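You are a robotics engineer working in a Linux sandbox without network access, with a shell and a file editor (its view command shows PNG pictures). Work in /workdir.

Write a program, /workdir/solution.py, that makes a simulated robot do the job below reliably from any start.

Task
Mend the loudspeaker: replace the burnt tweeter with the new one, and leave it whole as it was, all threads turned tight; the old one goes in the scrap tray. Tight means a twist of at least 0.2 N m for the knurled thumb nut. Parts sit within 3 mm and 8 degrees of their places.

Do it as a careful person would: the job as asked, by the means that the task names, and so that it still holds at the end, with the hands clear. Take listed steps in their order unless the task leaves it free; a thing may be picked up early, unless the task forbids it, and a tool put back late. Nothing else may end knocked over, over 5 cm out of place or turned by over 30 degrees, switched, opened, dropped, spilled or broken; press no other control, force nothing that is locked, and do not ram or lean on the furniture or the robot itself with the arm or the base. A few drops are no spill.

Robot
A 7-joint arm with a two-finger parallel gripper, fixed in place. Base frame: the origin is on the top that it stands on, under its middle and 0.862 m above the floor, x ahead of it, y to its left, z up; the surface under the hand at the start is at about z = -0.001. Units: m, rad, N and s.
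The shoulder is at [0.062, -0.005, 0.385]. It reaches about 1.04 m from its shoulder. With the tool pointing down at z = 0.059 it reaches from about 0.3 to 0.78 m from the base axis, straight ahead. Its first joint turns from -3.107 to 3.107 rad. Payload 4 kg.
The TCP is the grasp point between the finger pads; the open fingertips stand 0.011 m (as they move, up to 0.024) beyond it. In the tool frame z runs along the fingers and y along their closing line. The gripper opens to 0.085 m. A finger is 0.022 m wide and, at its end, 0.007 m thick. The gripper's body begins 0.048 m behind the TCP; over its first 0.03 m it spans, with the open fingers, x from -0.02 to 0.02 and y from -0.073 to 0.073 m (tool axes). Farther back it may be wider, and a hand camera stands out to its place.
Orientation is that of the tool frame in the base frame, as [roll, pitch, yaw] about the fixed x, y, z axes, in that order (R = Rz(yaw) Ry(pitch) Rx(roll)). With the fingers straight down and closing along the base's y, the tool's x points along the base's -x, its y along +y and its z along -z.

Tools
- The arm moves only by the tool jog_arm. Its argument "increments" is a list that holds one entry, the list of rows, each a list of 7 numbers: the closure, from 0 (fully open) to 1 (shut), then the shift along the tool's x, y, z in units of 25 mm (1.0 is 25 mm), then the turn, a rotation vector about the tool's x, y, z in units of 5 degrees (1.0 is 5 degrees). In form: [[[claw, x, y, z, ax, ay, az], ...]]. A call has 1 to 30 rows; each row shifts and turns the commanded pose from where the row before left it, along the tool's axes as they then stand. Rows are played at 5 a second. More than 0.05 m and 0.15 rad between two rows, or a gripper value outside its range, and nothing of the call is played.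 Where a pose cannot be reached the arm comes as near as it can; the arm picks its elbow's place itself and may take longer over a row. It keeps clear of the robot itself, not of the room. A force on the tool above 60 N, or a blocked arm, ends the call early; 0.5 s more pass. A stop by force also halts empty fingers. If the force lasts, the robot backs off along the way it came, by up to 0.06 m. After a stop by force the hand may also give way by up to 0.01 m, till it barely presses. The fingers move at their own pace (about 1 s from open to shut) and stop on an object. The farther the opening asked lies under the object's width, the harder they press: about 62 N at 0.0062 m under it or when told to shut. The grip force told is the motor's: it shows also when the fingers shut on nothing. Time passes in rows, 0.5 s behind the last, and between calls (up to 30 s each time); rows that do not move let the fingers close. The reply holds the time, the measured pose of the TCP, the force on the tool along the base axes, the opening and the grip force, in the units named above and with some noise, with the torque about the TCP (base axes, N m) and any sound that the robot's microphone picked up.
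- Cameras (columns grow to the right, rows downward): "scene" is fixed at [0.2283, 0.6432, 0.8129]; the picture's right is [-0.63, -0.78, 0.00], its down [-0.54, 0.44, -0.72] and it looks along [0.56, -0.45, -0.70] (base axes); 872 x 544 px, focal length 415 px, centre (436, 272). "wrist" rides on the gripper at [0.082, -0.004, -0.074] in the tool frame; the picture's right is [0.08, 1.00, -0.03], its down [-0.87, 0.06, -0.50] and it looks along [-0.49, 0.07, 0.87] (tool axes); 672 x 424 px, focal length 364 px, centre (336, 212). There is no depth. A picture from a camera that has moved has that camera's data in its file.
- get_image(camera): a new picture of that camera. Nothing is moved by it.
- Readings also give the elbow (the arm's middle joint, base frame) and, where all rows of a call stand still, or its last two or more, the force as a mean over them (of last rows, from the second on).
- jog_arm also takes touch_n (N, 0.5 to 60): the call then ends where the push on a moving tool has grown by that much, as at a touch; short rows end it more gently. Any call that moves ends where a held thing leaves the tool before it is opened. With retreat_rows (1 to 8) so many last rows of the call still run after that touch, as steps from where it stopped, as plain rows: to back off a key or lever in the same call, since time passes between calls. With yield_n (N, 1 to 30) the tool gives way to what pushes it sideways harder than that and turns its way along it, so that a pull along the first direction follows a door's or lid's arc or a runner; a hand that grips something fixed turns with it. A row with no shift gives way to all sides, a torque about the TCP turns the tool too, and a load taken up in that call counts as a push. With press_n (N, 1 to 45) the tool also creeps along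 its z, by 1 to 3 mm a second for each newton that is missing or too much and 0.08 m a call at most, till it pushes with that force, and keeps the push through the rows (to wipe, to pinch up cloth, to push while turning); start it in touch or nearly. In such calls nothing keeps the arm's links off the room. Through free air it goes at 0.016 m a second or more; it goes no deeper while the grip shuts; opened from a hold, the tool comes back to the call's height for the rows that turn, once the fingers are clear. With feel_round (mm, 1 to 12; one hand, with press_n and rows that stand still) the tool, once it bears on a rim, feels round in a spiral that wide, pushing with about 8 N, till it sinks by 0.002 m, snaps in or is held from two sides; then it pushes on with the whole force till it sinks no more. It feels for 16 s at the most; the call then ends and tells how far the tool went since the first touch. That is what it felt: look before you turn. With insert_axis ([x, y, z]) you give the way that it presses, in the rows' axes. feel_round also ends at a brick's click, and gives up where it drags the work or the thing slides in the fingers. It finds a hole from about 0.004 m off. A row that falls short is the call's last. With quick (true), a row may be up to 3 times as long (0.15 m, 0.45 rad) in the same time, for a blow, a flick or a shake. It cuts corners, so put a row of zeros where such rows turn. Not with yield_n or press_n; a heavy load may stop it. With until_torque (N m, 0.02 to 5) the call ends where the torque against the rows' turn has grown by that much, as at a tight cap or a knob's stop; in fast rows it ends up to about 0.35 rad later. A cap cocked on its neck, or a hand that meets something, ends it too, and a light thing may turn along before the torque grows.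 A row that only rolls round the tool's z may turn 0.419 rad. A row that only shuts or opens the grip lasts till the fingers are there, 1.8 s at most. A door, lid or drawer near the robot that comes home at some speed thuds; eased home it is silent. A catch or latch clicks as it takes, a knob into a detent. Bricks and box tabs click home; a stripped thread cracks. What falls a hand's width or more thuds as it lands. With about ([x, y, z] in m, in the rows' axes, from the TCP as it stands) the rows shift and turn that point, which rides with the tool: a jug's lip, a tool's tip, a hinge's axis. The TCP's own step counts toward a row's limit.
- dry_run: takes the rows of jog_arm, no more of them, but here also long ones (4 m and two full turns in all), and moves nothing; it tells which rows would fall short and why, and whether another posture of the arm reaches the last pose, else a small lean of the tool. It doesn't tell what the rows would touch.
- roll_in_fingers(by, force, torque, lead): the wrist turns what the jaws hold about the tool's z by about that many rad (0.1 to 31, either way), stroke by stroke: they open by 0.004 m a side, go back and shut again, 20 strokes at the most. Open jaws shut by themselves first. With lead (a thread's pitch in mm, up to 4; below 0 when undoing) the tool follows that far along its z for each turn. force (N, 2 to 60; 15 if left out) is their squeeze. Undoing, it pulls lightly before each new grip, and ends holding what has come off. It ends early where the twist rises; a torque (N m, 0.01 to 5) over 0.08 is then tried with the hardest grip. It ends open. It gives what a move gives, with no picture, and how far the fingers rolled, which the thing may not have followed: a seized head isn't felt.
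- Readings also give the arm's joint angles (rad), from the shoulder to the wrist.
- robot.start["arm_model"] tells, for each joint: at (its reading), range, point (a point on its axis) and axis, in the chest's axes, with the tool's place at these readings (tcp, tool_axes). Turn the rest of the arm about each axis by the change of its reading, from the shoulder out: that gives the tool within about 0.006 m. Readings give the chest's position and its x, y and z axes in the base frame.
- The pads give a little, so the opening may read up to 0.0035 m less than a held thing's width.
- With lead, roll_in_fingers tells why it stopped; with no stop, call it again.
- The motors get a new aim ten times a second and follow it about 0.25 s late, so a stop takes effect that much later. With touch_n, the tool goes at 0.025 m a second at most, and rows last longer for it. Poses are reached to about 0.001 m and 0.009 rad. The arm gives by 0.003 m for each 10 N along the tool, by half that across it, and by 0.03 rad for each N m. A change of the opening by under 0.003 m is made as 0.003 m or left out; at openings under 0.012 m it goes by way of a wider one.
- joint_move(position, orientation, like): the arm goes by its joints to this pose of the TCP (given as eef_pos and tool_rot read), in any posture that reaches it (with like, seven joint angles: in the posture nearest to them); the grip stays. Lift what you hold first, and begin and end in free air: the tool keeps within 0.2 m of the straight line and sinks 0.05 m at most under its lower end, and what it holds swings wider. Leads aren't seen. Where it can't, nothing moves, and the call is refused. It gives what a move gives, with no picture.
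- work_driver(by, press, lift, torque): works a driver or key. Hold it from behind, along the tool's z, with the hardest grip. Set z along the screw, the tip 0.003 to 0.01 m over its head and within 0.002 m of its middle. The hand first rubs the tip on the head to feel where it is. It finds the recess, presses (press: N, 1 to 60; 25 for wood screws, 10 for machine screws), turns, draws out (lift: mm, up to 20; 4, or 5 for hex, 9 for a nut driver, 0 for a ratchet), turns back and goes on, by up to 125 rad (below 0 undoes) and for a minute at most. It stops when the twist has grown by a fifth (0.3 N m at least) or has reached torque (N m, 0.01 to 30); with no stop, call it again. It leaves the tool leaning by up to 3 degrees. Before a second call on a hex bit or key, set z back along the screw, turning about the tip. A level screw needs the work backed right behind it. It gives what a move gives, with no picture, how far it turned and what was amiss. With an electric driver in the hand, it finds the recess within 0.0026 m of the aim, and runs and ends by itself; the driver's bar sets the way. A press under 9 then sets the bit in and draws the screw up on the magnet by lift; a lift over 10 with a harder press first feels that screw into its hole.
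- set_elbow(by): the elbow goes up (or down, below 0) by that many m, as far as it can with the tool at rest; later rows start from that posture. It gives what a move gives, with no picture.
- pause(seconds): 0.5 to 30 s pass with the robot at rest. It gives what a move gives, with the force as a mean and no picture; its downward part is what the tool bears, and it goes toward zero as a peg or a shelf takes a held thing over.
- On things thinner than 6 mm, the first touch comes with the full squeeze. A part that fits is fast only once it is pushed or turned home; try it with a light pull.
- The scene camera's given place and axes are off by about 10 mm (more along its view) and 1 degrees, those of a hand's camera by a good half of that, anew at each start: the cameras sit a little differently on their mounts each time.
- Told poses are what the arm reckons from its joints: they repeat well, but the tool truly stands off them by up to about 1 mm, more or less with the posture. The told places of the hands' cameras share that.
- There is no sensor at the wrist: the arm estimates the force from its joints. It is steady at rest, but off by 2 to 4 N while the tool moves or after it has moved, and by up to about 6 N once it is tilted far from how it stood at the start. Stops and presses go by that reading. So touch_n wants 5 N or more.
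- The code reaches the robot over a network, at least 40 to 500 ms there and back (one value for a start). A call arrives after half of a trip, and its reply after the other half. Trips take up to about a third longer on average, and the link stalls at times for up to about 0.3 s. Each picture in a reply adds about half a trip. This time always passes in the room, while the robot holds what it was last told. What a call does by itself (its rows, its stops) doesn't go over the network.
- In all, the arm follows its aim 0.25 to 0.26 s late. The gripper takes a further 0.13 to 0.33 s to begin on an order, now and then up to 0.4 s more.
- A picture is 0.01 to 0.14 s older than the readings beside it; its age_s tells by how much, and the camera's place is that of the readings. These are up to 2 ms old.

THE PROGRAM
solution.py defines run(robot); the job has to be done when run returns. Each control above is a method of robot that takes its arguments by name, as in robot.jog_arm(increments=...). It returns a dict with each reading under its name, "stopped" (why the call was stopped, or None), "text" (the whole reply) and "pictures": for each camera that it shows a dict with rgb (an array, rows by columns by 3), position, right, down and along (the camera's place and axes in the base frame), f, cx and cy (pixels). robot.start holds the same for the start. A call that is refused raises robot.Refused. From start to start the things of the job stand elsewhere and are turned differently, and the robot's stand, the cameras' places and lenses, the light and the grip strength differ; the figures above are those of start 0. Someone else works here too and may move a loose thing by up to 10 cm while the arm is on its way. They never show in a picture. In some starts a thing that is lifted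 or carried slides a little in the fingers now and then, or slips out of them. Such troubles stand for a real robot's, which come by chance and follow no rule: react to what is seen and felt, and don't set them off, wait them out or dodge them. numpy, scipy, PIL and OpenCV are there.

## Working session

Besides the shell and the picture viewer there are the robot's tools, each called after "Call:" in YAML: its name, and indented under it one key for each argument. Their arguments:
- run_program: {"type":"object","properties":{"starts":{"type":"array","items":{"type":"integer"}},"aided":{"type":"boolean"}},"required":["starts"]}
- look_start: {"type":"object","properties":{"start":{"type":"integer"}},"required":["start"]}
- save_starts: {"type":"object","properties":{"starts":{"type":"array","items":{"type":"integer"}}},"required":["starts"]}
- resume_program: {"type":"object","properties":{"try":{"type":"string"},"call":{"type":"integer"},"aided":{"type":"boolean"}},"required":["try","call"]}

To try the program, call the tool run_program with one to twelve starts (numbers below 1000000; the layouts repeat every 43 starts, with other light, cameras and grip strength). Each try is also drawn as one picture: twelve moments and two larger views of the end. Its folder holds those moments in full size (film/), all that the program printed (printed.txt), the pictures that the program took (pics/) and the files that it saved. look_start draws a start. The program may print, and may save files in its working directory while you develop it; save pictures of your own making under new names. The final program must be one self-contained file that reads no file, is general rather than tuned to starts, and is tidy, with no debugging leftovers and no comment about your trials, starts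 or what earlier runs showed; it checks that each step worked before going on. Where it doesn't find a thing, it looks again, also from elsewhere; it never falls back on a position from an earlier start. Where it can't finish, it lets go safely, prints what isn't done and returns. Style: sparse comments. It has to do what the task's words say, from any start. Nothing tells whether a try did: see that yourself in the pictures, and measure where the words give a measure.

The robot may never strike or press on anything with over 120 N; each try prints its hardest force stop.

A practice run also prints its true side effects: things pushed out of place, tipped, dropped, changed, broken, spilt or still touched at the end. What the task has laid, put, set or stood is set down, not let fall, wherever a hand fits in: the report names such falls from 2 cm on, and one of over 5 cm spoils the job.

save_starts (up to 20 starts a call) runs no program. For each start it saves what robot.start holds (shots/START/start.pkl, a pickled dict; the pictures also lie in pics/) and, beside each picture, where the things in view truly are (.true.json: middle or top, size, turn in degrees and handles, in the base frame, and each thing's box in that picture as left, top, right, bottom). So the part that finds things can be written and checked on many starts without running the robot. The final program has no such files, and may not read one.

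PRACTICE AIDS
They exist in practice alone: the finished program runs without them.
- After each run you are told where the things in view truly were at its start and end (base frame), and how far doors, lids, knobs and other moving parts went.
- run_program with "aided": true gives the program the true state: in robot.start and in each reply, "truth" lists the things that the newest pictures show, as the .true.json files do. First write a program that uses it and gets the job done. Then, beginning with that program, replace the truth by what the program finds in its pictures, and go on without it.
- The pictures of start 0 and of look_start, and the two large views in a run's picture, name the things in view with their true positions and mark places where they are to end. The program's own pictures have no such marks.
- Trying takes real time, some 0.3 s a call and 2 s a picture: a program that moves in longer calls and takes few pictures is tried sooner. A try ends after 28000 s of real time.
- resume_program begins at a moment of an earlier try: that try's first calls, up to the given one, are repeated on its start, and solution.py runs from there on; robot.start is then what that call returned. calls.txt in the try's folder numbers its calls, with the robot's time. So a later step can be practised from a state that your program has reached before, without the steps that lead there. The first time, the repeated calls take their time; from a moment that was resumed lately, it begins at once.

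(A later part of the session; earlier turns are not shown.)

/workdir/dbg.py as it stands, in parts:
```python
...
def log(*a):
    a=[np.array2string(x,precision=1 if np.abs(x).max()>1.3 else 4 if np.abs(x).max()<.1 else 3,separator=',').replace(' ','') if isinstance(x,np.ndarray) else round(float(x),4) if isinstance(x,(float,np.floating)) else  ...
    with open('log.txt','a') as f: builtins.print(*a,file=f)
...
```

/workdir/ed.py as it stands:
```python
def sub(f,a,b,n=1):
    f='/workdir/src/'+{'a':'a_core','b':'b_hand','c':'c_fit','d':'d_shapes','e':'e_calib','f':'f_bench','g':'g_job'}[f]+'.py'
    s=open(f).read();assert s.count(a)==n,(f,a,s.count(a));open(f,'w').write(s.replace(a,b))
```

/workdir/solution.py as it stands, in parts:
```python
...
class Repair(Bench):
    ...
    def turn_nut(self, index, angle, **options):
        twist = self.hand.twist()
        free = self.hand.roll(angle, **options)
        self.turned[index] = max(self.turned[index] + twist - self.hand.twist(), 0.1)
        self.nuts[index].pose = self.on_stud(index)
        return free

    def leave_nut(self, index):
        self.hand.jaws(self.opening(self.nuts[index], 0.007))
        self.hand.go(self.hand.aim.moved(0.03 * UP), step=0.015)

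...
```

Call:
run_program:
  starts: [9,23]
  aided: true

```text
start 9: the program ran to its end; ended at 165 s after 108 calls; force stops 0; side effects: none; picture: runs/018_start9/film.png
truly, at the start (base frame, m): bookshelf loudspeaker cabinet middle [0.591, 0.003, 0.069], turned -177.0 degrees; new tweeter middle [0.349, 0.009, 0.023], turned -68.0 degrees; tweeter clamp bracket middle [0.53, 0.0, 0.117], turned -177.0 degrees; knurled thumb nut middle [0.527, 0.044, 0.127], turned -177.0 degrees; knurled thumb nut middle [0.532, -0.044, 0.127], turned -177.0 degrees; burnt tweeter middle [0.53, 0.0, 0.113], turned -177.0 degrees; scrap tray top [0.833, -0.033, 0.01], turned -9.0 degrees
truly, at the end (base frame, m): bookshelf loudspeaker cabinet middle [0.591, 0.003, 0.069], turned -177.0 degrees; new tweeter middle [0.349, 0.009, 0.023], turned -68.0 degrees; tweeter clamp bracket middle [0.529, 0.0, 0.117], turned -177.0 degrees; knurled thumb nut middle [0.528, 0.044, 0.127], turned -20.0 degrees; knurled thumb nut middle [0.532, -0.044, 0.127], turned -177.0 degrees; burnt tweeter middle [0.53, 0.0, 0.113], turned -177.0 degrees; scrap tray top [0.833, -0.033, 0.01], turned -9.0 degrees; repair board middle [0.612, 0.02, 0.002], turned 176.0 degrees; power valve middle [0.461, -0.159, 0.027], turned -131.0 degrees; power valve middle [0.378, -0.139, 0.027], turned -52.0 degrees; compact disc middle [0.511, -0.211, -0.002], turned -46.0 degrees; power valve middle [0.403, -0.203, 0.027], turned -99.0 degrees; work bench middle drawer middle [0.562, -0.061, -0.126], slid to 0.0 (shut 0.0, open 0.343); scrap tray middle [0.833, -0.033, 0.017], turned -9.0 degrees; remote next key middle [0.771, -0.2, 0.016], slid to -0.0 (shut 0.0, open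 0.002); remote track three key middle [0.795, -0.192, 0.016], slid to -0.0 (shut 0.0, open 0.002)
truly, parts that move: remote stop key slides from 0 (shut) to 2 (open) mm: -0 at the start, -0 to -0 on the way, -0 at the end; remote next key slides from 0 (shut) to 2 (open) mm: -0 at the start, -0 to -0 on the way, -0 at the end; remote track three key slides from 0 (shut) to 2 (open) mm: -0 at the start, -0 to -0 on the way, -0 at the end; remote pause key slides from 0 (shut) to 2 (open) mm: -0 at the start, -0 to -0 on the way, -0 at the end; remote play key slides from 0 (shut) to 2 (open) mm: -0 at the start, -0 to -0 on the way, -0 at the end; work bench middle drawer slides from 0 (shut) to 343 (open) mm: 0 at the start, 0 to 0 on the way, 0 at the end
pre 1.6 0.13 False
pre yaw 268.0 [0.591, 0.003, 0.069] -177.0
pre 1.6 0.44 False
pre yaw 188.0 [0.591, 0.003, 0.069] -177.0
slow3.5 [0.31 0.37 0.33 0.31 0.29 0.48 0.42 0.41 0.42 0.23 0.34 0.39] 57.6 0.0235
slow3.5 yaw 171.0 [0.591, 0.003, 0.069] -177.0
slow1.5 [0.45 0.4  0.41 0.28 0.24 0.2  0.2  0.36 0.26 0.3  0.48 0.33] 57.7 0.0231
slow1.5 yaw 162.0 [0.591, 0.003, 0.069] -177.0
mid1.5 1.6 0.27 False
mid1.5 yaw 159.0 [0.591, 0.003, 0.069] -177.0
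fast1.5 1.6 0.37 False
fast1.5 yaw 156.0 [0.591, 0.003, 0.069] -177.0
er_width: 0.0347
gripper_force: 0.0
joint angles: [0.29, 0.726, 0.311, 1.765, -0.321, 0.705, 1.721]
elbow: [0.3309, 0.075, 0.6979]
chest position: [-0.0001, 0.0001, 0.3849]
chest axes: [[1.0, 0.0, 0.0], [0.0, 1.0, 0.0], [0.0, 0.0, 1.0]]
fingers rolled: 0.017
strokes: 2
stopped: the twist at the wrist rose to the torque asked for
rif yaw 157.0 [0.591, 0.003, 0.069] -177.0
The new tweeter is fitted, the thumb nuts are tight, and the burnt tweeter is in the tray.

start 23: the program ran to its end; ended at 154 s after 108 calls; force stops 0; side effects: none; picture: runs/018_start23/film.png
truly, at the start (base frame, m): bookshelf loudspeaker cabinet middle [0.153, 0.524, 0.072], turned 66.0 degrees; new tweeter middle [0.201, 0.802, 0.024], turned -61.0 degrees; tweeter clamp bracket middle [0.183, 0.589, 0.123], turned 66.0 degrees; knurled thumb nut middle [0.229, 0.568, 0.135], turned 123.0 degrees; knurled thumb nut middle [0.136, 0.61, 0.134], turned 66.0 degrees; burnt tweeter middle [0.183, 0.589, 0.119], turned 66.0 degrees; scrap tray top [0.039, 0.315, 0.01], turned 88.0 degrees
truly, at the end (base frame, m): bookshelf loudspeaker cabinet middle [0.153, 0.524, 0.072], turned 66.0 degrees; new tweeter middle [0.201, 0.802, 0.024], turned -61.0 degrees; tweeter clamp bracket middle [0.182, 0.588, 0.123], turned 65.0 degrees; knurled thumb nut middle [0.229, 0.568, 0.134], turned 3.0 degrees; knurled thumb nut middle [0.136, 0.61, 0.134], turned 66.0 degrees; burnt tweeter middle [0.183, 0.589, 0.119], turned 65.0 degrees; repair board middle [0.162, 0.515, 0.001], turned 75.0 degrees; carbon record brush middle [-0.065, 0.47, 0.017], turned -81.0 degrees; compact disc middle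 [-0.07, 0.628, -0.003], turned 137.0 degrees; scrap tray middle [0.039, 0.315, 0.019], turned 88.0 degrees; power valve middle [-0.02, 0.79, 0.03], turned -156.0 degrees; power valve middle [-0.011, 0.841, 0.03], turned 170.0 degrees; remote stop key middle [-0.117, 0.429, 0.017], slid to -0.0 (shut 0.0, open 0.002); remote next key middle [-0.115, 0.402, 0.017], slid to -0.0 (shut 0.0, open 0.002); remote pause key middle [-0.135, 0.427, 0.017], slid to -0.0 (shut 0.0, open 0.002); remote track three key middle [-0.112, 0.375, 0.017], slid to -0.0 (shut 0.0, open 0.002)
truly, parts that move: remote stop key slides from 0 (shut) to 2 (open) mm: -0 at the start, -0 to -0 on the way, -0 at the end; remote next key slides from 0 (shut) to 2 (open) mm: -0 at the start, -0 to -0 on the way, -0 at the end; remote track three key slides from 0 (shut) to 2 (open) mm: -0 at the start, -0 to -0 on the way, -0 at the end; remote pause key slides from 0 (shut) to 2 (open) mm: -0 at the start, -0 to -0 on the way, -0 at the end; remote track six key slides from 0 (shut) to 2 (open) mm: -0 at the start, -0 to -0 on the way, -0 at the end; remote play key slides from 0 (shut) to 2 (open) mm: -0 at the start, -0 to -0 on the way, -0 at the end
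pre 1.6 0.02 False
pre yaw -35.0 [0.153, 0.524, 0.072] 66.0
pre 1.6 -0.04 False
pre yaw -127.0 [0.153, 0.524, 0.072] 66.0
slow3.5 [0.05 0.   0.07 0.09 0.09 0.1  0.1  0.04 0.03 0.07 0.05 0.07] 39.2 0.0268
slow3.5 yaw -175.0 [0.153, 0.524, 0.072] 66.0
slow1.5 [0.06 0.02 0.1  0.19 0.12 0.14 0.1  0.12 0.06 0.   0.02 0.12] 39.2 0.0268
slow1.5 yaw -222.0 [0.153, 0.524, 0.072] 66.0
mid1.5 1.6 0.02 False
mid1.5 yaw 47.0 [0.153, 0.524, 0.072] 66.0
fast1.5 1.6 0.34 False
fast1.5 yaw -43.0 [0.153, 0.524, 0.072] 66.0

gripper_width: 0.0408
gripper_force: 0.0
joint angles: [1.606, 0.984, 0.668, 1.288, -0.632, 1.073, 1.522]
elbow: [0.0539, 0.353, 0.614]
chest position: [-0.0, 0.0, 0.3847]
chest axes: [[1.0, 0.0, 0.0], [0.0, 1.0, 0.0], [0.0, 0.0, 1.0]]
fingers rolled: 0.017
strokes: 2
stopped: the twist at the wrist rose to the torque asked for
rif yaw -63.0 [0.153, 0.524, 0.072] 66.0
The new tweeter is fitted, the thumb nuts are tight, and the burnt tweeter is in the tray.
```

```bash
cd /workdir && python3 - <<'E'
from ed import sub
sub('g','''        while len(twists) < 6 or len(twists) < 20 and 0.15 < np.median(twists[-6:]) < 0.55:
            self.turn_nut(index, 0.07)
            twists.append(hand.torque[2] - np.median(idle))
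        log('twist', index, self.turned[index], np.array(twists), np.array(idle), np.median(twists[-6:]))
        self.leave_nut(index)
        return np.median(twists[-6:])
''','''        while len(twists) < 6 or len(twists) < 20 and 0.15 < twist < 0.55:
            self.turn_nut(index, 0.07)
            twists.append(hand.torque[2] - np.median(idle))
            # Where the pads slip on the knurl, the twist comes in waves.
            twist = np.percentile(twists[-12:], 75)
        log('twist', index, self.turned[index], np.array(twists), np.array(idle), twist)
        self.leave_nut(index)
        return twist
''')
sub('g','idle, twists = [], []','idle, twists, twist = [], [], 0.0')
sub('g','''>= 0.28 else 0
            if tight == 3:''','''>= TIGHT else 0
            if tight == 4:''')
sub('g','''SWEEP = 2.5
''','''SWEEP = 2.5
TIGHT = 0.22
''')
sub('d','(26, 3.5, 1.5)','(26, 3, 1.5)')
E
cat src/*.py dbg.py > solution.py
```

```text
(no output)
```

Call:
run_program:
  starts: [7,12,13,28,14,15,16,17,18,19,20,24]
  aided: true

```text
start 7: the program ran to its end; ended at 881 s after 521 calls; force stops 0; side effects: none; picture: runs/019_start7/film.png
truly, at the start (base frame, m): bookshelf loudspeaker cabinet middle [0.664, 0.105, 0.063], turned -171.0 degrees; new tweeter middle [0.399, -0.024, 0.017], turned -125.0 degrees; tweeter clamp bracket middle [0.596, 0.094, 0.111], turned -171.0 degrees; knurled thumb nut middle [0.588, 0.143, 0.122], turned -111.0 degrees; knurled thumb nut middle [0.604, 0.045, 0.122], turned -164.0 degrees; burnt tweeter middle [0.596, 0.094, 0.107], turned -171.0 degrees; scrap tray top [0.883, 0.063, 0.004], turned -101.0 degrees; power valve middle [0.513, -0.098, 0.021], turned -89.0 degrees; repair board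 middle [0.666, 0.099, -0.004], turned -176.0 degrees; power valve middle [0.431, -0.123, 0.021], turned -88.0 degrees; compact disc middle [0.605, -0.096, -0.008], turned -86.0 degrees; carbon record brush middle [0.731, -0.068, 0.007], turned 0.0 degrees
truly, at the end (base frame, m): bookshelf loudspeaker cabinet middle [0.666, 0.103, 0.063], turned -171.0 degrees; new tweeter middle [0.598, 0.092, 0.107], turned -112.0 degrees; tweeter clamp bracket middle [0.598, 0.091, 0.11], turned 9.0 degrees; knurled thumb nut middle [0.59, 0.141, 0.121], turned -53.0 degrees; knurled thumb nut middle [0.606, 0.043, 0.121], turned 96.0 degrees; burnt tweeter middle [0.885, 0.061, 0.021], turned -146.0 degrees; power valve middle [0.513, -0.098, 0.021], turned -89.0 degrees; repair board middle [0.667, 0.099, -0.004], turned -176.0 degrees; power valve middle [0.431, -0.123, 0.021], turned -88.0 degrees; compact disc middle [0.605, -0.096, -0.008], turned -86.0 degrees; carbon record brush middle [0.731, -0.068, 0.007], turned 0.0 degrees; power valve middle [0.336, -0.125, 0.021], turned -70.0 degrees; velvet record pad middle [0.712, -0.162, 0.007], turned 18.0 degrees; work bench middle drawer middle [0.597, 0.009, -0.132], slid to 0.0 (shut 0.0, open 0.345); scrap tray middle [0.885, 0.062, 0.012], turned -101.0 degrees; loudspeaker leaflet middle [0.724, -0.303, 0.133], turned -176.0 degrees
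truly, parts that move: remote stop key slides from 0 (shut) to 2 (open) mm: -0 at the start, -0 to -0 on the way, -0 at the end; remote next key slides from 0 (shut) to 2 (open) mm: -0 at the start, -0 to -0 on the way, -0 at the end; remote track three key slides from 0 (shut) to 2 (open) mm: -0 at the start, -0 to -0 on the way, -0 at the end; remote track six key slides from 0 (shut) to 2 (open) mm: -0 at the start, -0 to -0 on the way, -0 at the end; remote pause key slides from 0 (shut) to 2 (open) mm: -0 at the start, -0 to -0 on the way, -0 at the end; remote play key slides from 0 (shut) to 2 (open) mm: -0 at the start, -0 to -0 on the way, -0 at the end; work bench middle drawer slides from 0 (shut) to 345 (open) mm: 0 at the start, 0 to 0 on the way, 0 at the end; valve tester test key slides from 0 (shut) to 2 (open) mm: -0 at the start, -0 to -0 on the way, -0 at the end
The new tweeter is fitted, the thumb nuts are tight, and the burnt tweeter is in the tray.

start 12: the program ran to its end; ended at 929 s after 488 calls; force stops 0; side effects: none; picture: runs/019_start12/film.png
truly, at the start (base frame, m): bookshelf loudspeaker cabinet middle [0.609, -0.046, 0.063], turned -178.0 degrees; new tweeter middle [0.34, -0.097, 0.02], turned -146.0 degrees; tweeter clamp bracket middle [0.544, -0.049, 0.109], turned -178.0 degrees; knurled thumb nut middle [0.542, -0.002, 0.119], turned 120.0 degrees; knurled thumb nut middle [0.546, -0.096, 0.119], turned -177.0 degrees; burnt tweeter middle [0.544, -0.049, 0.105], turned -178.0 degrees; scrap tray top [0.801, -0.094, 0.008], turned 175.0 degrees; power valve middle [0.365, -0.274, 0.024], turned -120.0 degrees; power valve middle [0.324, -0.232, 0.024], turned -73.0 degrees; valve tester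 middle [0.173, -0.363, 0.061], turned 177.0 degrees; power valve middle [0.431, -0.238, 0.024], turned -57.0 degrees; valve tester cord middle [0.362, -0.519, 0.011]; loudspeaker leaflet middle [0.62, -0.458, 0.135], turned 177.0 degrees; compact disc middle [0.532, -0.259, -0.005], turned -76.0 degrees
truly, at the end (base frame, m): bookshelf loudspeaker cabinet middle [0.613, -0.051, 0.063], turned -176.0 degrees; new tweeter middle [0.549, -0.057, 0.105], turned -130.0 degrees; tweeter clamp bracket middle [0.549, -0.057, 0.109], turned -176.0 degrees; knurled thumb nut middle [0.544, -0.01, 0.12], turned 127.0 degrees; knurled thumb nut middle [0.534, -0.094, 0.125], turned 65.0 degrees; burnt tweeter middle [0.8, -0.096, 0.024], turned -175.0 degrees; scrap tray top [0.801, -0.095, 0.008], turned 175.0 degrees; scrap tray middle [0.801, -0.095, 0.016], turned 175.0 degrees; remote track six key middle [0.791, -0.262, 0.012], slid to -0.0 (shut 0.0, open 0.002); remote track three key middle [0.768, -0.269, 0.012], slid to -0.0 (shut 0.0, open 0.002); remote next key middle [0.745, -0.276, 0.012], slid to -0.0 (shut 0.0, open 0.002); remote track eight key middle [0.818, -0.27, 0.012], slid to -0.0 (shut 0.0, open 0.002); remote track five key middle [0.795, -0.277, 0.012], slid to -0.0 (shut 0.0, open 0.002); remote track two key middle [0.773, -0.284, 0.012], slid to -0.0 (shut 0.0, open 0.002); remote stop key middle [0.723, -0.283, 0.012], slid to -0.0 (shut 0.0, open 0.002); carbon record brush middle [0.635, -0.234, 0.013], turned -8.0 degrees
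truly, parts that move: remote stop key slides from 0 (shut) to 2 (open) mm: -0 at the start, -0 to -0 on the way, -0 at the end; remote next key slides from 0 (shut) to 2 (open) mm: -0 at the start, -0 to -0 on the way, -0 at the end; remote track three key slides from 0 (shut) to 2 (open) mm: -0 at the start, -0 to -0 on the way, -0 at the end; remote track six key slides from 0 (shut) to 2 (open) mm: -0 at the start, -0 to -0 on the way, -0 at the end; remote pause key slides from 0 (shut) to 2 (open) mm: -0 at the start, -0 to -0 on the way, -0 at the end; remote track five key slides from 0 (shut) to 2 (open) mm: -0 at the start, -0 to -0 on the way, -0 at the end; remote track eight key slides from 0 (shut) to 2 (open) mm: -0 at the start, -0 to -0 on the way, -0 at the end; work bench middle drawer slides from 0 (shut) to 341 (open) mm: 0 at the start, 0 to 0 on the way, 0 at the end
Stopped: the thumb nut was not found. Not done: fitting the second thumb nut, tightening the thumb nuts, the last check.

start 13: the program ran to its end; ended at 833 s after 500 calls; force stops 0; side effects: none; picture: runs/019_start13/film.png
truly, at the start (base frame, m): bookshelf loudspeaker cabinet middle [0.645, -0.039, 0.066], turned 173.0 degrees; new tweeter middle [0.439, 0.044, 0.021], turned -126.0 degrees; tweeter clamp bracket middle [0.58, -0.03, 0.113], turned 173.0 degrees; knurled thumb nut middle [0.586, 0.017, 0.123], turned 173.0 degrees; knurled thumb nut middle [0.574, -0.077, 0.124], turned -21.0 degrees; burnt tweeter middle [0.58, -0.03, 0.109], turned 173.0 degrees; repair board middle [0.63, -0.014, 0.0], turned 179.0 degrees
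truly, at the end (base frame, m): bookshelf loudspeaker cabinet middle [0.645, -0.037, 0.066], turned 172.0 degrees; new tweeter middle [0.58, -0.028, 0.109], turned -169.0 degrees; tweeter clamp bracket middle [0.58, -0.028, 0.113], turned 172.0 degrees; knurled thumb nut middle [0.587, 0.018, 0.123], turned 57.0 degrees; knurled thumb nut middle [0.574, -0.076, 0.123], turned 149.0 degrees; burnt tweeter middle [0.819, -0.069, 0.025], turned 167.0 degrees; repair board middle [0.63, -0.014, 0.0], turned 179.0 degrees; power valve middle [0.474, -0.195, 0.025], turned -102.0 degrees; power valve middle [0.371, -0.204, 0.025], turned -90.0 degrees; carbon record brush middle [0.702, -0.179, 0.012], turned -4.0 degrees; compact disc middle [0.569, -0.235, -0.004], turned -144.0 degrees; power valve middle [0.305, -0.166, 0.025], turned -118.0 degrees; scrap tray middle [0.82, -0.069, 0.016], turned 83.0 degrees; work bench middle drawer middle [0.57, -0.09, -0.126], slid to 0.0 (shut 0.0, open 0.339); loudspeaker leaflet middle [0.666, -0.406, 0.135], turned 179.0 degrees; velvet record pad middle [0.734, -0.308, 0.012], turned 6.0 degrees
truly, parts that move: remote stop key slides from 0 (shut) to 2 (open) mm: -0 at the start, -0 to -0 on the way, -0 at the end; remote next key slides from 0 (shut) to 2 (open) mm: -0 at the start, -0 to -0 on the way, -0 at the end; remote pause key slides from 0 (shut) to 2 (open) mm: -0 at the start, -0 to -0 on the way, -0 at the end; remote play key slides from 0 (shut) to 2 (open) mm: -0 at the start, -0 to -0 on the way, -0 at the end; remote track two key slides from 0 (shut) to 2 (open) mm: -0 at the start, -0 to -0 on the way, -0 at the end; remote open key slides from 0 (shut) to 2 (open) mm: -0 at the start, -0 to -0 on the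 way, -0 at the end; remote back key slides from 0 (shut) to 2 (open) mm: -0 at the start, -0 to -0 on the way, -0 at the end; remote track three key slides from 0 (shut) to 2 (open) mm: -0 at the start, -0 to -0 on the way, -0 at the end
The new tweeter is fitted, the thumb nuts are tight, and the burnt tweeter is in the tray.

start 28: the program ran to its end; ended at 1124 s after 582 calls; force stops 0; side effects: none; picture: runs/019_start28/film.png
truly, at the start (base frame, m): bookshelf loudspeaker cabinet middle [0.284, 0.51, 0.07], turned 60.0 degrees; new tweeter middle [0.202, 0.628, 0.018], turned 57.0 degrees; tweeter clamp bracket middle [0.321, 0.575, 0.124], turned 60.0 degrees; knurled thumb nut middle [0.368, 0.548, 0.136], turned 60.0 degrees; knurled thumb nut middle [0.274, 0.602, 0.136], turned 60.0 degrees; burnt tweeter middle [0.321, 0.575, 0.12], turned 60.0 degrees; scrap tray top [0.109, 0.348, 0.003], turned -178.0 degrees; record washer suction lips middle [-0.218, 0.415, 0.175], slid to -0.0 (shut 0.0, open 0.003); record washer suction arm middle [-0.281, 0.458, 0.185], turned to 0.0 degrees (shut 0.0, open 54.0); record washer suction switch middle [-0.092, 0.271, 0.076], turned to -0.0 degrees (shut 0.0, open 36.0); record middle [-0.339, 0.251, 0.168], turned 145.0 degrees; remote track seven key middle [-0.056, 0.424, 0.011], slid to -0.0 (shut 0.0, open 0.002); record washer platter middle [-0.339, 0.251, 0.159], turned to 0.0 degrees (shut 0.0, open 360.0); remote track four key middle [-0.05, 0.449, 0.011], slid to -0.0 (shut 0.0, open 0.002); remote track eight key middle [-0.04, 0.42, 0.011], slid to -0.0 (shut 0.0, open 0.002); remote track one key middle [-0.043, 0.474, 0.011], slid to -0.0 (shut 0.0, open 0.002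)
truly, at the end (base frame, m): bookshelf loudspeaker cabinet middle [0.281, 0.51, 0.07], turned 60.0 degrees; new tweeter middle [0.318, 0.575, 0.12], turned -17.0 degrees; tweeter clamp bracket middle [0.318, 0.576, 0.124], turned 60.0 degrees; knurled thumb nut middle [0.365, 0.549, 0.135], turned -1.0 degrees; knurled thumb nut middle [0.271, 0.602, 0.136], turned 56.0 degrees; burnt tweeter middle [0.105, 0.35, 0.022], turned 102.0 degrees; scrap tray top [0.106, 0.35, 0.003], turned -178.0 degrees; repair board middle [0.269, 0.51, -0.005], turned 54.0 degrees; carbon record brush middle [0.086, 0.555, 0.009], turned -135.0 degrees; power valve middle [0.226, 0.754, 0.023], turned -156.0 degrees; scrap tray middle [0.106, 0.35, 0.011], turned -178.0 degrees; compact disc middle [0.099, 0.697, -0.009], turned 151.0 degrees; power valve middle [0.235, 0.813, 0.023], turned 106.0 degrees; remote stop key middle [0.003, 0.516, 0.011], slid to -0.0 (shut 0.0, open 0.002); remote next key middle [-0.004, 0.491, 0.011], slid to -0.0 (shut 0.0, open 0.002); remote pause key middle [-0.014, 0.52, 0.011], slid to -0.0 (shut 0.0, open 0.002)
truly, parts that move: record washer suction lips slides from 0 (shut) to 3 (open) mm: -0 at the start, -0 to -0 on the way, -0 at the end; record washer suction arm turns from 0 (shut) to 54 (open) degrees: 0 at the start, 0 to 0 on the way, 0 at the end; record washer suction switch turns from 0 (shut) to 36 (open) degrees: -0 at the start, -0 to -0 on the way, -0 at the end; remote track seven key slides from 0 (shut) to 2 (open) mm: -0 at the start, -0 to -0 on the way, -0 at the end; record washer platter turns from 0 (shut) to 360 (open) degrees: 0 at the start, 0 to 0 on the way, 0 at the end; remote track four key slides from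 0 (shut) to 2 (open) mm: -0 at the start, -0 to -0 on the way, -0 at the end; remote track eight key slides from 0 (shut) to 2 (open) mm: -0 at the start, -0 to -0 on the way, -0 at the end; remote track one key slides from 0 (shut) to 2 (open) mm: -0 at the start, -0 to -0 on the way, -0 at the end
The new tweeter is fitted, the thumb nuts are tight, and the burnt tweeter is in the tray.

start 14: the program ran to its end; ended at 736 s after 448 calls; force stops 0; side effects: none; picture: runs/019_start14/film.png
truly, at the start (base frame, m): bookshelf loudspeaker cabinet middle [0.616, 0.145, 0.066], turned -177.0 degrees; new tweeter middle [0.391, 0.003, 0.021], turned -166.0 degrees; tweeter clamp bracket middle [0.552, 0.142, 0.112], turned -177.0 degrees; knurled thumb nut middle [0.55, 0.188, 0.122], turned -177.0 degrees; knurled thumb nut middle [0.555, 0.095, 0.122], turned 3.0 degrees; burnt tweeter middle [0.552, 0.142, 0.108], turned -177.0 degrees; scrap tray top [0.851, 0.113, 0.009], turned -41.0 degrees; power valve middle [0.514, -0.109, 0.027], turned -104.0 degrees; power valve middle [0.443, -0.151, 0.027], turned -132.0 degrees; loudspeaker leaflet middle [0.761, -0.271, 0.139], turned -170.0 degrees; power valve middle [0.356, -0.129, 0.027], turned -66.0 degrees; compact disc middle [0.641, -0.13, -0.003], turned -45.0 degrees; valve tester test key middle [0.28, -0.242, 0.071], slid to -0.0 (shut 0.0, open 0.002); carbon record brush middle [0.742, -0.045, 0.013], turned 0.0 degrees; velvet record pad middle [0.749, -0.148, 0.013], turned 41.0 degrees
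truly, at the end (base frame, m): bookshelf loudspeaker cabinet middle [0.616, 0.144, 0.066], turned -177.0 degrees; new tweeter middle [0.552, 0.141, 0.108], turned -153.0 degrees; tweeter clamp bracket middle [0.552, 0.141, 0.112], turned -178.0 degrees; knurled thumb nut middle [0.55, 0.188, 0.122], turned 7.0 degrees; knurled thumb nut middle [0.554, 0.095, 0.122], turned 173.0 degrees; burnt tweeter middle [0.852, 0.111, 0.025], turned 178.0 degrees; scrap tray top [0.851, 0.113, 0.009], turned -41.0 degrees; repair board middle [0.646, 0.115, 0.001], turned -170.0 degrees; power valve middle [0.514, -0.109, 0.027], turned -104.0 degrees; power valve middle [0.443, -0.151, 0.027], turned -132.0 degrees; power valve middle [0.356, -0.129, 0.027], turned -66.0 degrees; carbon record brush middle [0.742, -0.045, 0.013], turned 0.0 degrees; compact disc middle [0.641, -0.13, -0.003], turned -45.0 degrees; work bench middle drawer middle [0.602, 0.027, -0.127], slid to 0.0 (shut 0.0, open 0.346)
truly, parts that move: valve tester test key slides from 0 (shut) to 2 (open) mm: -0 at the start, -0 to -0 on the way, -0 at the end; work bench middle drawer slides from 0 (shut) to 346 (open) mm: 0 at the start, 0 to 0 on the way, 0 at the end; remote track three key slides from 0 (shut) to 2 (open) mm: -0 at the start, -0 to -0 on the way, -0 at the end; work bench right drawer slides from 0 (shut) to 346 (open) mm: 0 at the start, 0 to 0 on the way, 0 at the end; record washer suction lips slides from 0 (shut) to 3 (open) mm: -0 at the start, -0 to -0 on the way, -0 at the end; remote next key slides from 0 (shut) to 2 (open) mm: -0 at the start, -0 to -0 on the way, -0 at the end; remote track six key slides from 0 (shut) to 2 (open) mm: -0 at the start, -0 to -0 on the way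, -0 at the end; remote stop key slides from 0 (shut) to 2 (open) mm: -0 at the start, -0 to -0 on the way, -0 at the end
The new tweeter is fitted, the thumb nuts are tight, and the burnt tweeter is in the tray.

start 15: the program ran to its end; ended at 1132 s after 593 calls; force stops 0; side effects: none; picture: runs/019_start15/film.png
truly, at the start (base frame, m): bookshelf loudspeaker cabinet middle [0.601, -0.088, 0.064], turned -180.0 degrees; new tweeter middle [0.354, -0.054, 0.017], turned 115.0 degrees; tweeter clamp bracket middle [0.531, -0.089, 0.113], turned -180.0 degrees; knurled thumb nut middle [0.531, -0.039, 0.123], turned -180.0 degrees; knurled thumb nut middle [0.532, -0.139, 0.123], turned -180.0 degrees; burnt tweeter middle [0.531, -0.089, 0.109], turned -180.0 degrees; scrap tray top [0.825, -0.124, 0.004], turned 101.0 degrees; power valve middle [0.345, -0.217, 0.023], turned -65.0 degrees; power valve middle [0.3, -0.239, 0.023], turned -152.0 degrees; compact disc middle [0.456, -0.278, -0.009], turned -53.0 degrees; carbon record brush middle [0.611, -0.259, 0.01], turned -17.0 degrees; power valve middle [0.256, -0.184, 0.023], turned -72.0 degrees; repair board middle [0.617, -0.059, -0.005], turned 175.0 degrees; loudspeaker leaflet middle [0.587, -0.501, 0.145], turned 174.0 degrees; velvet record pad middle [0.618, -0.385, 0.01], turned 15.0 degrees; remote stop key middle [0.702, -0.313, 0.01], slid to -0.0 (shut 0.0, open 0.002)
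truly, at the end (base frame, m): bookshelf loudspeaker cabinet middle [0.6, -0.089, 0.064], turned -180.0 degrees; new tweeter middle [0.406, -0.08, 0.017], turned 155.0 degrees; tweeter clamp bracket middle [0.404, 0.028, 0.003], turned -75.0 degrees; knurled thumb nut middle [0.583, -0.033, 0.113], turned 110.0 degrees; knurled thumb nut middle [0.584, -0.144, 0.113], turned 98.0 degrees; burnt tweeter middle [0.825, -0.125, 0.021], turned -169.0 degrees; scrap tray top [0.825, -0.124, 0.004], turned 101.0 degrees; power valve middle [0.345, -0.217, 0.023], turned -65.0 degrees; power valve middle [0.256, -0.184, 0.023], turned -72.0 degrees; power valve middle [0.3, -0.239, 0.023], turned -152.0 degrees; compact disc middle [0.456, -0.278, -0.009], turned -53.0 degrees; repair board middle [0.616, -0.059, -0.005], turned 175.0 degrees; work bench middle drawer middle [0.512, -0.14, -0.145], slid to 0.0 (shut 0.0, open 0.377); velvet record pad middle [0.618, -0.385, 0.01], turned 15.0 degrees; valve tester test key middle [0.092, -0.324, 0.071], slid to -0.0 (shut 0.0, open 0.002)
truly, parts that move: remote stop key slides from 0 (shut) to 2 (open) mm: -0 at the start, -0 to -0 on the way, -0 at the end; remote next key slides from 0 (shut) to 2 (open) mm: -0 at the start, -0 to -0 on the way, -0 at the end; remote track three key slides from 0 (shut) to 2 (open) mm: -0 at the start, -0 to -0 on the way, -0 at the end; remote pause key slides from 0 (shut) to 2 (open) mm: -0 at the start, -0 to -0 on the way, -0 at the end; remote play key slides from 0 (shut) to 2 (open) mm: -0 at the start, -0 to -0 on the way, -0 at the end; remote track six key slides from 0 (shut) to 2 (open) mm: -0 at the start, -0 to -0 on the way, -0 at the end; work bench middle drawer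 slides from 0 (shut) to 377 (open) mm: 0 at the start, 0 to 0 on the way, 0 at the end; valve tester test key slides from 0 (shut) to 2 (open) mm: -0 at the start, -0 to -0 on the way, -0 at the end
Stopped: the loudspeaker was lost from sight. Not done: fitting the new tweeter, fitting the bracket, fitting the first thumb nut, fitting the second thumb nut, tightening the thumb nuts, the last check.

start 16: the program ran to its end; ended at 1143 s after 573 calls; force stops 0; side effects: none; picture: runs/019_start16/film.png
truly, at the start (base frame, m): bookshelf loudspeaker cabinet middle [0.52, 0.115, 0.076], turned -161.0 degrees; new tweeter middle [0.334, 0.099, 0.024], turned 107.0 degrees; tweeter clamp bracket middle [0.452, 0.091, 0.13], turned -161.0 degrees; knurled thumb nut middle [0.435, 0.141, 0.141], turned -161.0 degrees; knurled thumb nut middle [0.469, 0.042, 0.142], turned -122.0 degrees; burnt tweeter middle [0.452, 0.091, 0.126], turned -161.0 degrees; scrap tray top [0.76, 0.115, 0.009], turned 7.0 degrees; loudspeaker leaflet middle [0.627, -0.291, 0.149], turned -173.0 degrees; power valve middle [0.368, -0.112, 0.028], turned -106.0 degrees; compact disc middle [0.476, -0.088, -0.003], turned -42.0 degrees; velvet record pad middle [0.629, -0.171, 0.015], turned -15.0 degrees; power valve middle [0.326, -0.086, 0.028], turned -135.0 degrees; carbon record brush middle [0.645, -0.062, 0.011], turned 39.0 degrees
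truly, at the end (base frame, m): bookshelf loudspeaker cabinet middle [0.52, 0.117, 0.076], turned -161.0 degrees; new tweeter middle [0.451, 0.094, 0.125], turned -51.0 degrees; tweeter clamp bracket middle [0.45, 0.093, 0.129], turned -161.0 degrees; knurled thumb nut middle [0.435, 0.143, 0.141], turned -25.0 degrees; knurled thumb nut middle [0.468, 0.044, 0.141], turned 87.0 degrees; burnt tweeter middle [0.761, 0.114, 0.028], turned -168.0 degrees; scrap tray top [0.76, 0.116, 0.009], turned 7.0 degrees; power valve middle [0.326, -0.086, 0.028], turned -135.0 degrees; power valve middle [0.368, -0.112, 0.028], turned -106.0 degrees; repair board middle [0.526, 0.139, 0.001], turned -173.0 degrees; power valve middle [0.247, -0.071, 0.028], turned -85.0 degrees; compact disc middle [0.476, -0.088, -0.003], turned -42.0 degrees; carbon record brush middle [0.645, -0.062, 0.011], turned 39.0 degrees; work bench middle drawer middle [0.475, 0.038, -0.137], slid to 0.0 (shut 0.0, open 0.372); velvet record pad middle [0.629, -0.171, 0.015], turned -15.0 degrees
truly, parts that move: remote track six key slides from 0 (shut) to 2 (open) mm: -0 at the start, -0 to -0 on the way, -0 at the end; remote track three key slides from 0 (shut) to 2 (open) mm: -0 at the start, -0 to -0 on the way, -0 at the end; remote track eight key slides from 0 (shut) to 2 (open) mm: -0 at the start, -0 to -0 on the way, -0 at the end; work bench middle drawer slides from 0 (shut) to 372 (open) mm: 0 at the start, 0 to 0 on the way, 0 at the end; remote next key slides from 0 (shut) to 2 (open) mm: -0 at the start, -0 to -0 on the way, -0 at the end; valve tester test key slides from 0 (shut) to 2 (open) mm: -0 at the start, -0 to -0 on the way, -0 at the end; remote track five key slides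 from 0 (shut) to 2 (open) mm: -0 at the start, -0 to -0 on the way, -0 at the end; remote track seven key slides from 0 (shut) to 2 (open) mm: -0 at the start, -0 to -0 on the way, -0 at the end
The new tweeter is fitted, the thumb nuts are tight, and the burnt tweeter is in the tray.

start 17: the program ran to its end; ended at 1195 s after 777 calls; force stops 0; side effects: none; picture: runs/019_start17/film.png
truly, at the start (base frame, m): bookshelf loudspeaker cabinet middle [0.397, 0.336, 0.075], turned -139.0 degrees; new tweeter middle [0.254, 0.171, 0.025], turned -19.0 degrees; tweeter clamp bracket middle [0.348, 0.294, 0.128], turned -139.0 degrees; knurled thumb nut middle [0.318, 0.329, 0.14], turned -128.0 degrees; knurled thumb nut middle [0.378, 0.259, 0.139], turned -139.0 degrees; burnt tweeter middle [0.348, 0.294, 0.124], turned -139.0 degrees; scrap tray top [0.615, 0.412, 0.01], turned 118.0 degrees; loudspeaker leaflet middle [0.679, 0.01, 0.141], turned -147.0 degrees; velvet record pad middle [0.636, 0.105, 0.014], turned 34.0 degrees; power valve middle [0.386, 0.087, 0.028], turned -40.0 degrees; compact disc middle [0.484, 0.102, -0.002], turned -72.0 degrees; carbon record brush middle [0.563, 0.187, 0.01], turned 55.0 degrees; power valve middle [0.345, -0.005, 0.028], turned -105.0 degrees; remote stop key middle [0.658, 0.217, 0.016], slid to -0.0 (shut 0.0, open 0.002); remote pause key middle [0.67, 0.208, 0.016], slid to -0.0 (shut 0.0, open 0.002); remote open key middle [0.683, 0.199, 0.016], slid to -0.0 (shut 0.0, open 0.002)
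truly, at the end (base frame, m): bookshelf loudspeaker cabinet middle [0.395, 0.336, 0.075], turned -140.0 degrees; new tweeter middle [0.346, 0.295, 0.124], turned 36.0 degrees; tweeter clamp bracket middle [0.346, 0.295, 0.128], turned -141.0 degrees; knurled thumb nut middle [0.317, 0.331, 0.139], turned -138.0 degrees; knurled thumb nut middle [0.376, 0.26, 0.139], turned 86.0 degrees; burnt tweeter middle [0.616, 0.412, 0.028], turned -146.0 degrees; scrap tray top [0.615, 0.412, 0.01], turned 117.0 degrees; power valve middle [0.386, 0.087, 0.028], turned -40.0 degrees; repair board middle [0.42, 0.324, 0.002], turned -147.0 degrees; power valve middle [0.345, -0.005, 0.028], turned -105.0 degrees; compact disc middle [0.484, 0.102, -0.002], turned -72.0 degrees; power valve middle [0.266, -0.014, 0.028], turned -13.0 degrees; carbon record brush middle [0.563, 0.187, 0.01], turned 55.0 degrees; work bench middle drawer middle [0.413, 0.225, -0.128], slid to 0.0 (shut 0.0, open 0.35); remote stop key middle [0.658, 0.217, 0.016], slid to -0.0 (shut 0.0, open 0.002); scrap tray middle [0.615, 0.412, 0.017], turned 117.0 degrees
truly, parts that move: remote stop key slides from 0 (shut) to 2 (open) mm: -0 at the start, -0 to -0 on the way, -0 at the end; remote pause key slides from 0 (shut) to 2 (open) mm: -0 at the start, -0 to -0 on the way, -0 at the end; remote open key slides from 0 (shut) to 2 (open) mm: -0 at the start, -0 to -0 on the way, -0 at the end; remote next key slides from 0 (shut) to 2 (open) mm: -0 at the start, -0 to -0 on the way, -0 at the end; remote track three key slides from 0 (shut) to 2 (open) mm: -0 at the start, -0 to -0 on the way, -0 at the end; work bench middle drawer slides from 0 (shut) to 350 (open) mm: 0 at the start, 0 to 0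 on the way, 0 at the end; valve tester test key slides from 0 (shut) to 2 (open) mm: -0 at the start, -0 to -0 on the way, -0 at the end; remote track six key slides from 0 (shut) to 2 (open) mm: -0 at the start, -0 to -0 on the way, -0 at the end
The new tweeter is fitted, the thumb nuts are tight, and the burnt tweeter is in the tray.

start 18: the program ran to its end; ended at 900 s after 529 calls; force stops 0; side effects: none; picture: runs/019_start18/film.png
truly, at the start (base frame, m): bookshelf loudspeaker cabinet middle [0.665, -0.028, 0.065], turned -174.0 degrees; new tweeter middle [0.496, 0.042, 0.019], turned -40.0 degrees; tweeter clamp bracket middle [0.6, -0.035, 0.112], turned -174.0 degrees; knurled thumb nut middle [0.595, 0.012, 0.124], turned -59.0 degrees; knurled thumb nut middle [0.605, -0.081, 0.124], turned 29.0 degrees; burnt tweeter middle [0.6, -0.035, 0.109], turned -174.0 degrees; scrap tray top [0.869, -0.057, 0.006], turned 6.0 degrees; power valve middle [0.52, -0.225, 0.024], turned -137.0 degrees; repair board middle [0.663, -0.008, -0.002], turned -178.0 degrees; power valve middle [0.364, -0.177, 0.024], turned -114.0 degrees; compact disc middle [0.597, -0.203, -0.006], turned -88.0 degrees; power valve middle [0.36, -0.233, 0.024], turned -136.0 degrees; carbon record brush middle [0.695, -0.225, 0.006], turned 32.0 degrees
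truly, at the end (base frame, m): bookshelf loudspeaker cabinet middle [0.665, -0.028, 0.065], turned -174.0 degrees; new tweeter middle [0.601, -0.035, 0.108], turned -169.0 degrees; tweeter clamp bracket middle [0.6, -0.034, 0.112], turned -175.0 degrees; knurled thumb nut middle [0.596, 0.012, 0.122], turned -133.0 degrees; knurled thumb nut middle [0.605, -0.081, 0.123], turned 17.0 degrees; burnt tweeter middle [0.869, -0.057, 0.023], turned -157.0 degrees; scrap tray top [0.87, -0.057, 0.006], turned 6.0 degrees; repair board middle [0.663, -0.008, -0.002], turned -178.0 degrees; power valve middle [0.52, -0.225, 0.024], turned -137.0 degrees; compact disc middle [0.597, -0.203, -0.006], turned -88.0 degrees; carbon record brush middle [0.695, -0.225, 0.006], turned 32.0 degrees; power valve middle [0.364, -0.177, 0.024], turned -114.0 degrees; scrap tray middle [0.87, -0.057, 0.014], turned 6.0 degrees; power valve middle [0.36, -0.233, 0.024], turned -136.0 degrees; work bench middle drawer middle [0.593, -0.096, -0.131], slid to 0.0 (shut 0.0, open 0.347); velvet record pad middle [0.762, -0.303, 0.01], turned -14.0 degrees
truly, parts that move: remote stop key slides from 0 (shut) to 2 (open) mm: -0 at the start, -0 to -0 on the way, -0 at the end; work bench middle drawer slides from 0 (shut) to 347 (open) mm: 0 at the start, 0 to 0 on the way, 0 at the end; remote pause key slides from 0 (shut) to 2 (open) mm: -0 at the start, -0 to -0 on the way, -0 at the end; remote next key slides from 0 (shut) to 2 (open) mm: -0 at the start, -0 to -0 on the way, -0 at the end; remote track three key slides from 0 (shut) to 2 (open) mm: -0 at the start, -0 to -0 on the way, -0 at the end; valve tester test key slides from 0 (shut) to 2 (open) mm: -0 at the start, -0 to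 -0 on the way, -0 at the end; record washer suction lips slides from 0 (shut) to 3 (open) mm: -0 at the start, -0 to -0 on the way, -0 at the end; remote track six key slides from 0 (shut) to 2 (open) mm: -0 at the start, -0 to -0 on the way, -0 at the end
The new tweeter is fitted, the thumb nuts are tight, and the burnt tweeter is in the tray.

start 19: the program ran to its end; ended at 1096 s after 600 calls; force stops 0; side effects: none; picture: runs/019_start19/film.png
truly, at the start (base frame, m): bookshelf loudspeaker cabinet middle [0.659, -0.172, 0.066], turned 160.0 degrees; new tweeter middle [0.476, -0.074, 0.022], turned -98.0 degrees; tweeter clamp bracket middle [0.599, -0.15, 0.112], turned 160.0 degrees; knurled thumb nut middle [0.615, -0.107, 0.123], turned -125.0 degrees; knurled thumb nut middle [0.583, -0.192, 0.122], turned 33.0 degrees; burnt tweeter middle [0.599, -0.15, 0.108], turned 160.0 degrees; scrap tray top [0.823, -0.257, 0.01], turned -15.0 degrees; valve tester test key middle [0.141, -0.363, 0.073], slid to -0.0 (shut 0.0, open 0.002); power valve middle [0.33, -0.35, 0.028], turned -74.0 degrees; valve tester middle [0.141, -0.408, 0.066], turned 167.0 degrees; power valve middle [0.355, -0.302, 0.028], turned -66.0 degrees; power valve middle [0.267, -0.234, 0.028], turned -127.0 degrees; valve tester cord middle [0.304, -0.597, 0.016]; compact disc middle [0.472, -0.345, -0.001], turned -148.0 degrees; loudspeaker leaflet middle [0.576, -0.581, 0.142], turned 167.0 degrees
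truly, at the end (base frame, m): bookshelf loudspeaker cabinet middle [0.659, -0.171, 0.066], turned 159.0 degrees; new tweeter middle [0.599, -0.149, 0.108], turned -153.0 degrees; tweeter clamp bracket middle [0.599, -0.149, 0.112], turned 159.0 degrees; knurled thumb nut middle [0.616, -0.106, 0.121], turned -171.0 degrees; knurled thumb nut middle [0.583, -0.191, 0.122], turned -42.0 degrees; burnt tweeter middle [0.824, -0.257, 0.027], turned 159.0 degrees; scrap tray top [0.823, -0.257, 0.01], turned -15.0 degrees; repair board middle [0.623, -0.177, 0.002], turned 167.0 degrees; carbon record brush middle [0.659, -0.378, 0.017], turned -4.0 degrees; compact disc middle [0.472, -0.345, -0.001], turned -148.0 degrees; scrap tray middle [0.823, -0.257, 0.018], turned -15.0 degrees; power valve middle [0.355, -0.302, 0.028], turned -66.0 degrees; power valve middle [0.267, -0.234, 0.028], turned -127.0 degrees; remote stop key middle [0.7, -0.424, 0.017], slid to -0.0 (shut 0.0, open 0.002); power valve middle [0.33, -0.35, 0.028], turned -74.0 degrees; remote next key middle [0.727, -0.424, 0.017], slid to -0.0 (shut 0.0, open 0.002)
truly, parts that move: valve tester test key slides from 0 (shut) to 2 (open) mm: -0 at the start, -0 to -0 on the way, -0 at the end; remote stop key slides from 0 (shut) to 2 (open) mm: -0 at the start, -0 to -0 on the way, -0 at the end; remote next key slides from 0 (shut) to 2 (open) mm: -0 at the start, -0 to -0 on the way, -0 at the end; remote track three key slides from 0 (shut) to 2 (open) mm: -0 at the start, -0 to -0 on the way, -0 at the end; remote track six key slides from 0 (shut) to 2 (open) mm: -0 at the start, -0 to -0 on the way, -0 at the end; remote pause key slides from 0 (shut) to 2 (open) mm: -0 at the start,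 -0 to -0 on the way, -0 at the end; remote play key slides from 0 (shut) to 2 (open) mm: -0 at the start, -0 to -0 on the way, -0 at the end; work bench middle drawer slides from 0 (shut) to 349 (open) mm: 0 at the start, 0 to 0 on the way, 0 at the end
The new tweeter is fitted, the thumb nuts are tight, and the burnt tweeter is in the tray.

start 20: the program ran to its end; ended at 701 s after 328 calls; force stops 0; side effects: none; picture: runs/019_start20/film.png
truly, at the start (base frame, m): bookshelf loudspeaker cabinet middle [0.65, 0.06, 0.078], turned -162.0 degrees; new tweeter middle [0.434, 0.028, 0.027], turned 91.0 degrees; tweeter clamp bracket middle [0.582, 0.038, 0.131], turned -162.0 degrees; knurled thumb nut middle [0.566, 0.087, 0.142], turned -162.0 degrees; knurled thumb nut middle [0.597, -0.011, 0.143], turned -6.0 degrees; burnt tweeter middle [0.582, 0.038, 0.127], turned -162.0 degrees; scrap tray top [0.88, 0.038, 0.012], turned 6.0 degrees; power valve middle [0.512, -0.217, 0.029], turned -71.0 degrees; power valve middle [0.414, -0.195, 0.029], turned -47.0 degrees; power valve middle [0.453, -0.14, 0.029], turned -73.0 degrees; valve tester test key middle [0.27, -0.3, 0.075], slid to -0.0 (shut 0.0, open 0.002); compact disc middle [0.599, -0.177, -0.001], turned -99.0 degrees; valve tester middle [0.285, -0.343, 0.068], turned -173.0 degrees; loudspeaker leaflet middle [0.756, -0.355, 0.146], turned -173.0 degrees; valve tester cord middle [0.51, -0.47, 0.015]
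truly, at the end (base frame, m): bookshelf loudspeaker cabinet middle [0.65, 0.06, 0.078], turned -163.0 degrees; new tweeter middle [0.434, 0.029, 0.027], turned 91.0 degrees; tweeter clamp bracket middle [0.452, -0.056, 0.012], turned 137.0 degrees; knurled thumb nut middle [0.616, 0.111, 0.131], turned 52.0 degrees; knurled thumb nut middle [0.651, 0.0, 0.131], turned -83.0 degrees; burnt tweeter middle [0.582, 0.04, 0.127], turned -154.0 degrees; scrap tray top [0.88, 0.038, 0.012], turned 6.0 degrees; repair board middle [0.656, 0.046, 0.003], turned -173.0 degrees; power valve middle [0.453, -0.14, 0.029], turned -73.0 degrees; compact disc middle [0.599, -0.177, -0.001], turned -99.0 degrees; carbon record brush middle [0.771, -0.115, 0.017], turned -9.0 degrees; power valve middle [0.512, -0.217, 0.029], turned -71.0 degrees; power valve middle [0.414, -0.195, 0.029], turned -47.0 degrees; work bench middle drawer middle [0.621, -0.041, -0.131], slid to 0.0 (shut 0.0, open 0.36); scrap tray middle [0.88, 0.038, 0.02], turned 6.0 degrees; velvet record pad middle [0.808, -0.25, 0.017], turned 17.0 degrees
truly, parts that move: valve tester test key slides from 0 (shut) to 2 (open) mm: -0 at the start, -0 to -0 on the way, -0 at the end; work bench middle drawer slides from 0 (shut) to 360 (open) mm: 0 at the start, 0 to 0 on the way, 0 at the end; remote stop key slides from 0 (shut) to 2 (open) mm: -0 at the start, -0 to -0 on the way, -0 at the end; remote next key slides from 0 (shut) to 2 (open) mm: -0 at the start, -0 to -0 on the way, -0 at the end; work bench right drawer slides from 0 (shut) to 360 (open) mm: 0 at the start, 0 to 0 on the way, 0 at the end; remote track six key slides from 0 (shut) to 2 (open) mm: -0 at the start, -0 to -0 on the way,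 -0 at the end; remote track three key slides from 0 (shut) to 2 (open) mm: -0 at the start, -0 to -0 on the way, -0 at the end; remote track eight key slides from 0 (shut) to 2 (open) mm: -0 at the start, -0 to -0 on the way, -0 at the end
Stopped: the burnt tweeter did not go down into place. Not done: putting the burnt tweeter in the tray, fitting the new tweeter, fitting the bracket, fitting the first thumb nut, fitting the second thumb nut, tightening the thumb nuts, the last check.

start 24: the program ran to its end; ended at 998 s after 513 calls; force stops 0; side effects: none; picture: runs/019_start24/film.png
truly, at the start (base frame, m): bookshelf loudspeaker cabinet middle [0.048, -0.58, 0.069], turned -76.0 degrees; new tweeter middle [0.159, -0.817, 0.022], turned -27.0 degrees; tweeter clamp bracket middle [0.063, -0.644, 0.118], turned -76.0 degrees; knurled thumb nut middle [0.017, -0.655, 0.128], turned -76.0 degrees; knurled thumb nut middle [0.109, -0.632, 0.129], turned 85.0 degrees; burnt tweeter middle [0.063, -0.644, 0.114], turned -76.0 degrees; scrap tray top [0.081, -0.313, 0.009], turned 93.0 degrees; record washer suction lips middle [0.391, -0.174, 0.179], slid to -0.0 (shut 0.0, open 0.003); record washer suction arm middle [0.466, -0.168, 0.189], turned to 0.0 degrees (shut 0.0, open 54.0); loudspeaker leaflet middle [0.489, -0.478, 0.149], turned -84.0 degrees; remote play key middle [0.292, -0.368, 0.017], slid to -0.0 (shut 0.0, open 0.002); remote next key middle [0.274, -0.366, 0.017], slid to -0.0 (shut 0.0, open 0.002); remote track two key middle [0.295, -0.342, 0.017], slid to -0.0 (shut 0.0, open 0.002); remote track three key middle [0.278, -0.339, 0.017], slid to -0.0 (shut 0.0, open 0.002); remote back key middle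 [0.309, -0.37, 0.017], slid to -0.0 (shut 0.0, open 0.002); remote track one key middle [0.313, -0.344, 0.017], slid to -0.0 (shut 0.0, open 0.002)
truly, at the end (base frame, m): bookshelf loudspeaker cabinet middle [0.047, -0.58, 0.069], turned -76.0 degrees; new tweeter middle [0.063, -0.644, 0.114], turned -33.0 degrees; tweeter clamp bracket middle [0.059, -0.423, 0.064], turned -121.0 degrees; knurled thumb nut middle [0.0, -0.609, 0.118], turned 58.0 degrees; knurled thumb nut middle [0.102, -0.582, 0.118], turned 14.0 degrees; burnt tweeter middle [0.081, -0.311, 0.026], turned -74.0 degrees; repair board middle [0.056, -0.552, 0.0], turned -84.0 degrees; power valve middle [0.233, -0.699, 0.028], turned 51.0 degrees; carbon record brush middle [0.259, -0.494, 0.014], turned 133.0 degrees; compact disc middle [0.281, -0.633, -0.004], turned 24.0 degrees; remote stop key middle [0.271, -0.393, 0.017], slid to -0.0 (shut 0.0, open 0.002); remote next key middle [0.274, -0.366, 0.017], slid to -0.0 (shut 0.0, open 0.002); power valve middle [0.302, -0.797, 0.028], turned -30.0 degrees; velvet record pad middle [0.387, -0.458, 0.014], turned 93.0 degrees; scrap tray middle [0.081, -0.313, 0.017], turned 93.0 degrees; power valve middle [0.253, -0.848, 0.028], turned 37.0 degrees
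truly, parts that move: record washer suction lips slides from 0 (shut) to 3 (open) mm: -0 at the start, -0 to -0 on the way, -0 at the end; record washer suction arm turns from 0 (shut) to 54 (open) degrees: 0 at the start, 0 to 0 on the way, 0 at the end; remote play key slides from 0 (shut) to 2 (open) mm: -0 at the start, -0 to -0 on the way, -0 at the end; remote next key slides from 0 (shut) to 2 (open) mm: -0 at the start, -0 to -0 on the way, -0 at the end; remote track two key slides from 0 (shut) to 2 (open) mm: -0 at the start, -0 to -0 on the way, -0 at the end; remote track three key slides from 0 (shut) to 2 (open) mm: -0 at the start, -0 to -0 on the way, -0 at the end; remote back key slides from 0 (shut) to 2 (open) mm: -0 at the start, -0 to -0 on the way, -0 at the end; remote track one key slides from 0 (shut) to 2 (open) mm: -0 at the start, -0 to -0 on the way, -0 at the end
Stopped: the bracket was not found. Not done: fitting the bracket, fitting the first thumb nut, fitting the second thumb nut, tightening the thumb nuts, the last check.
```

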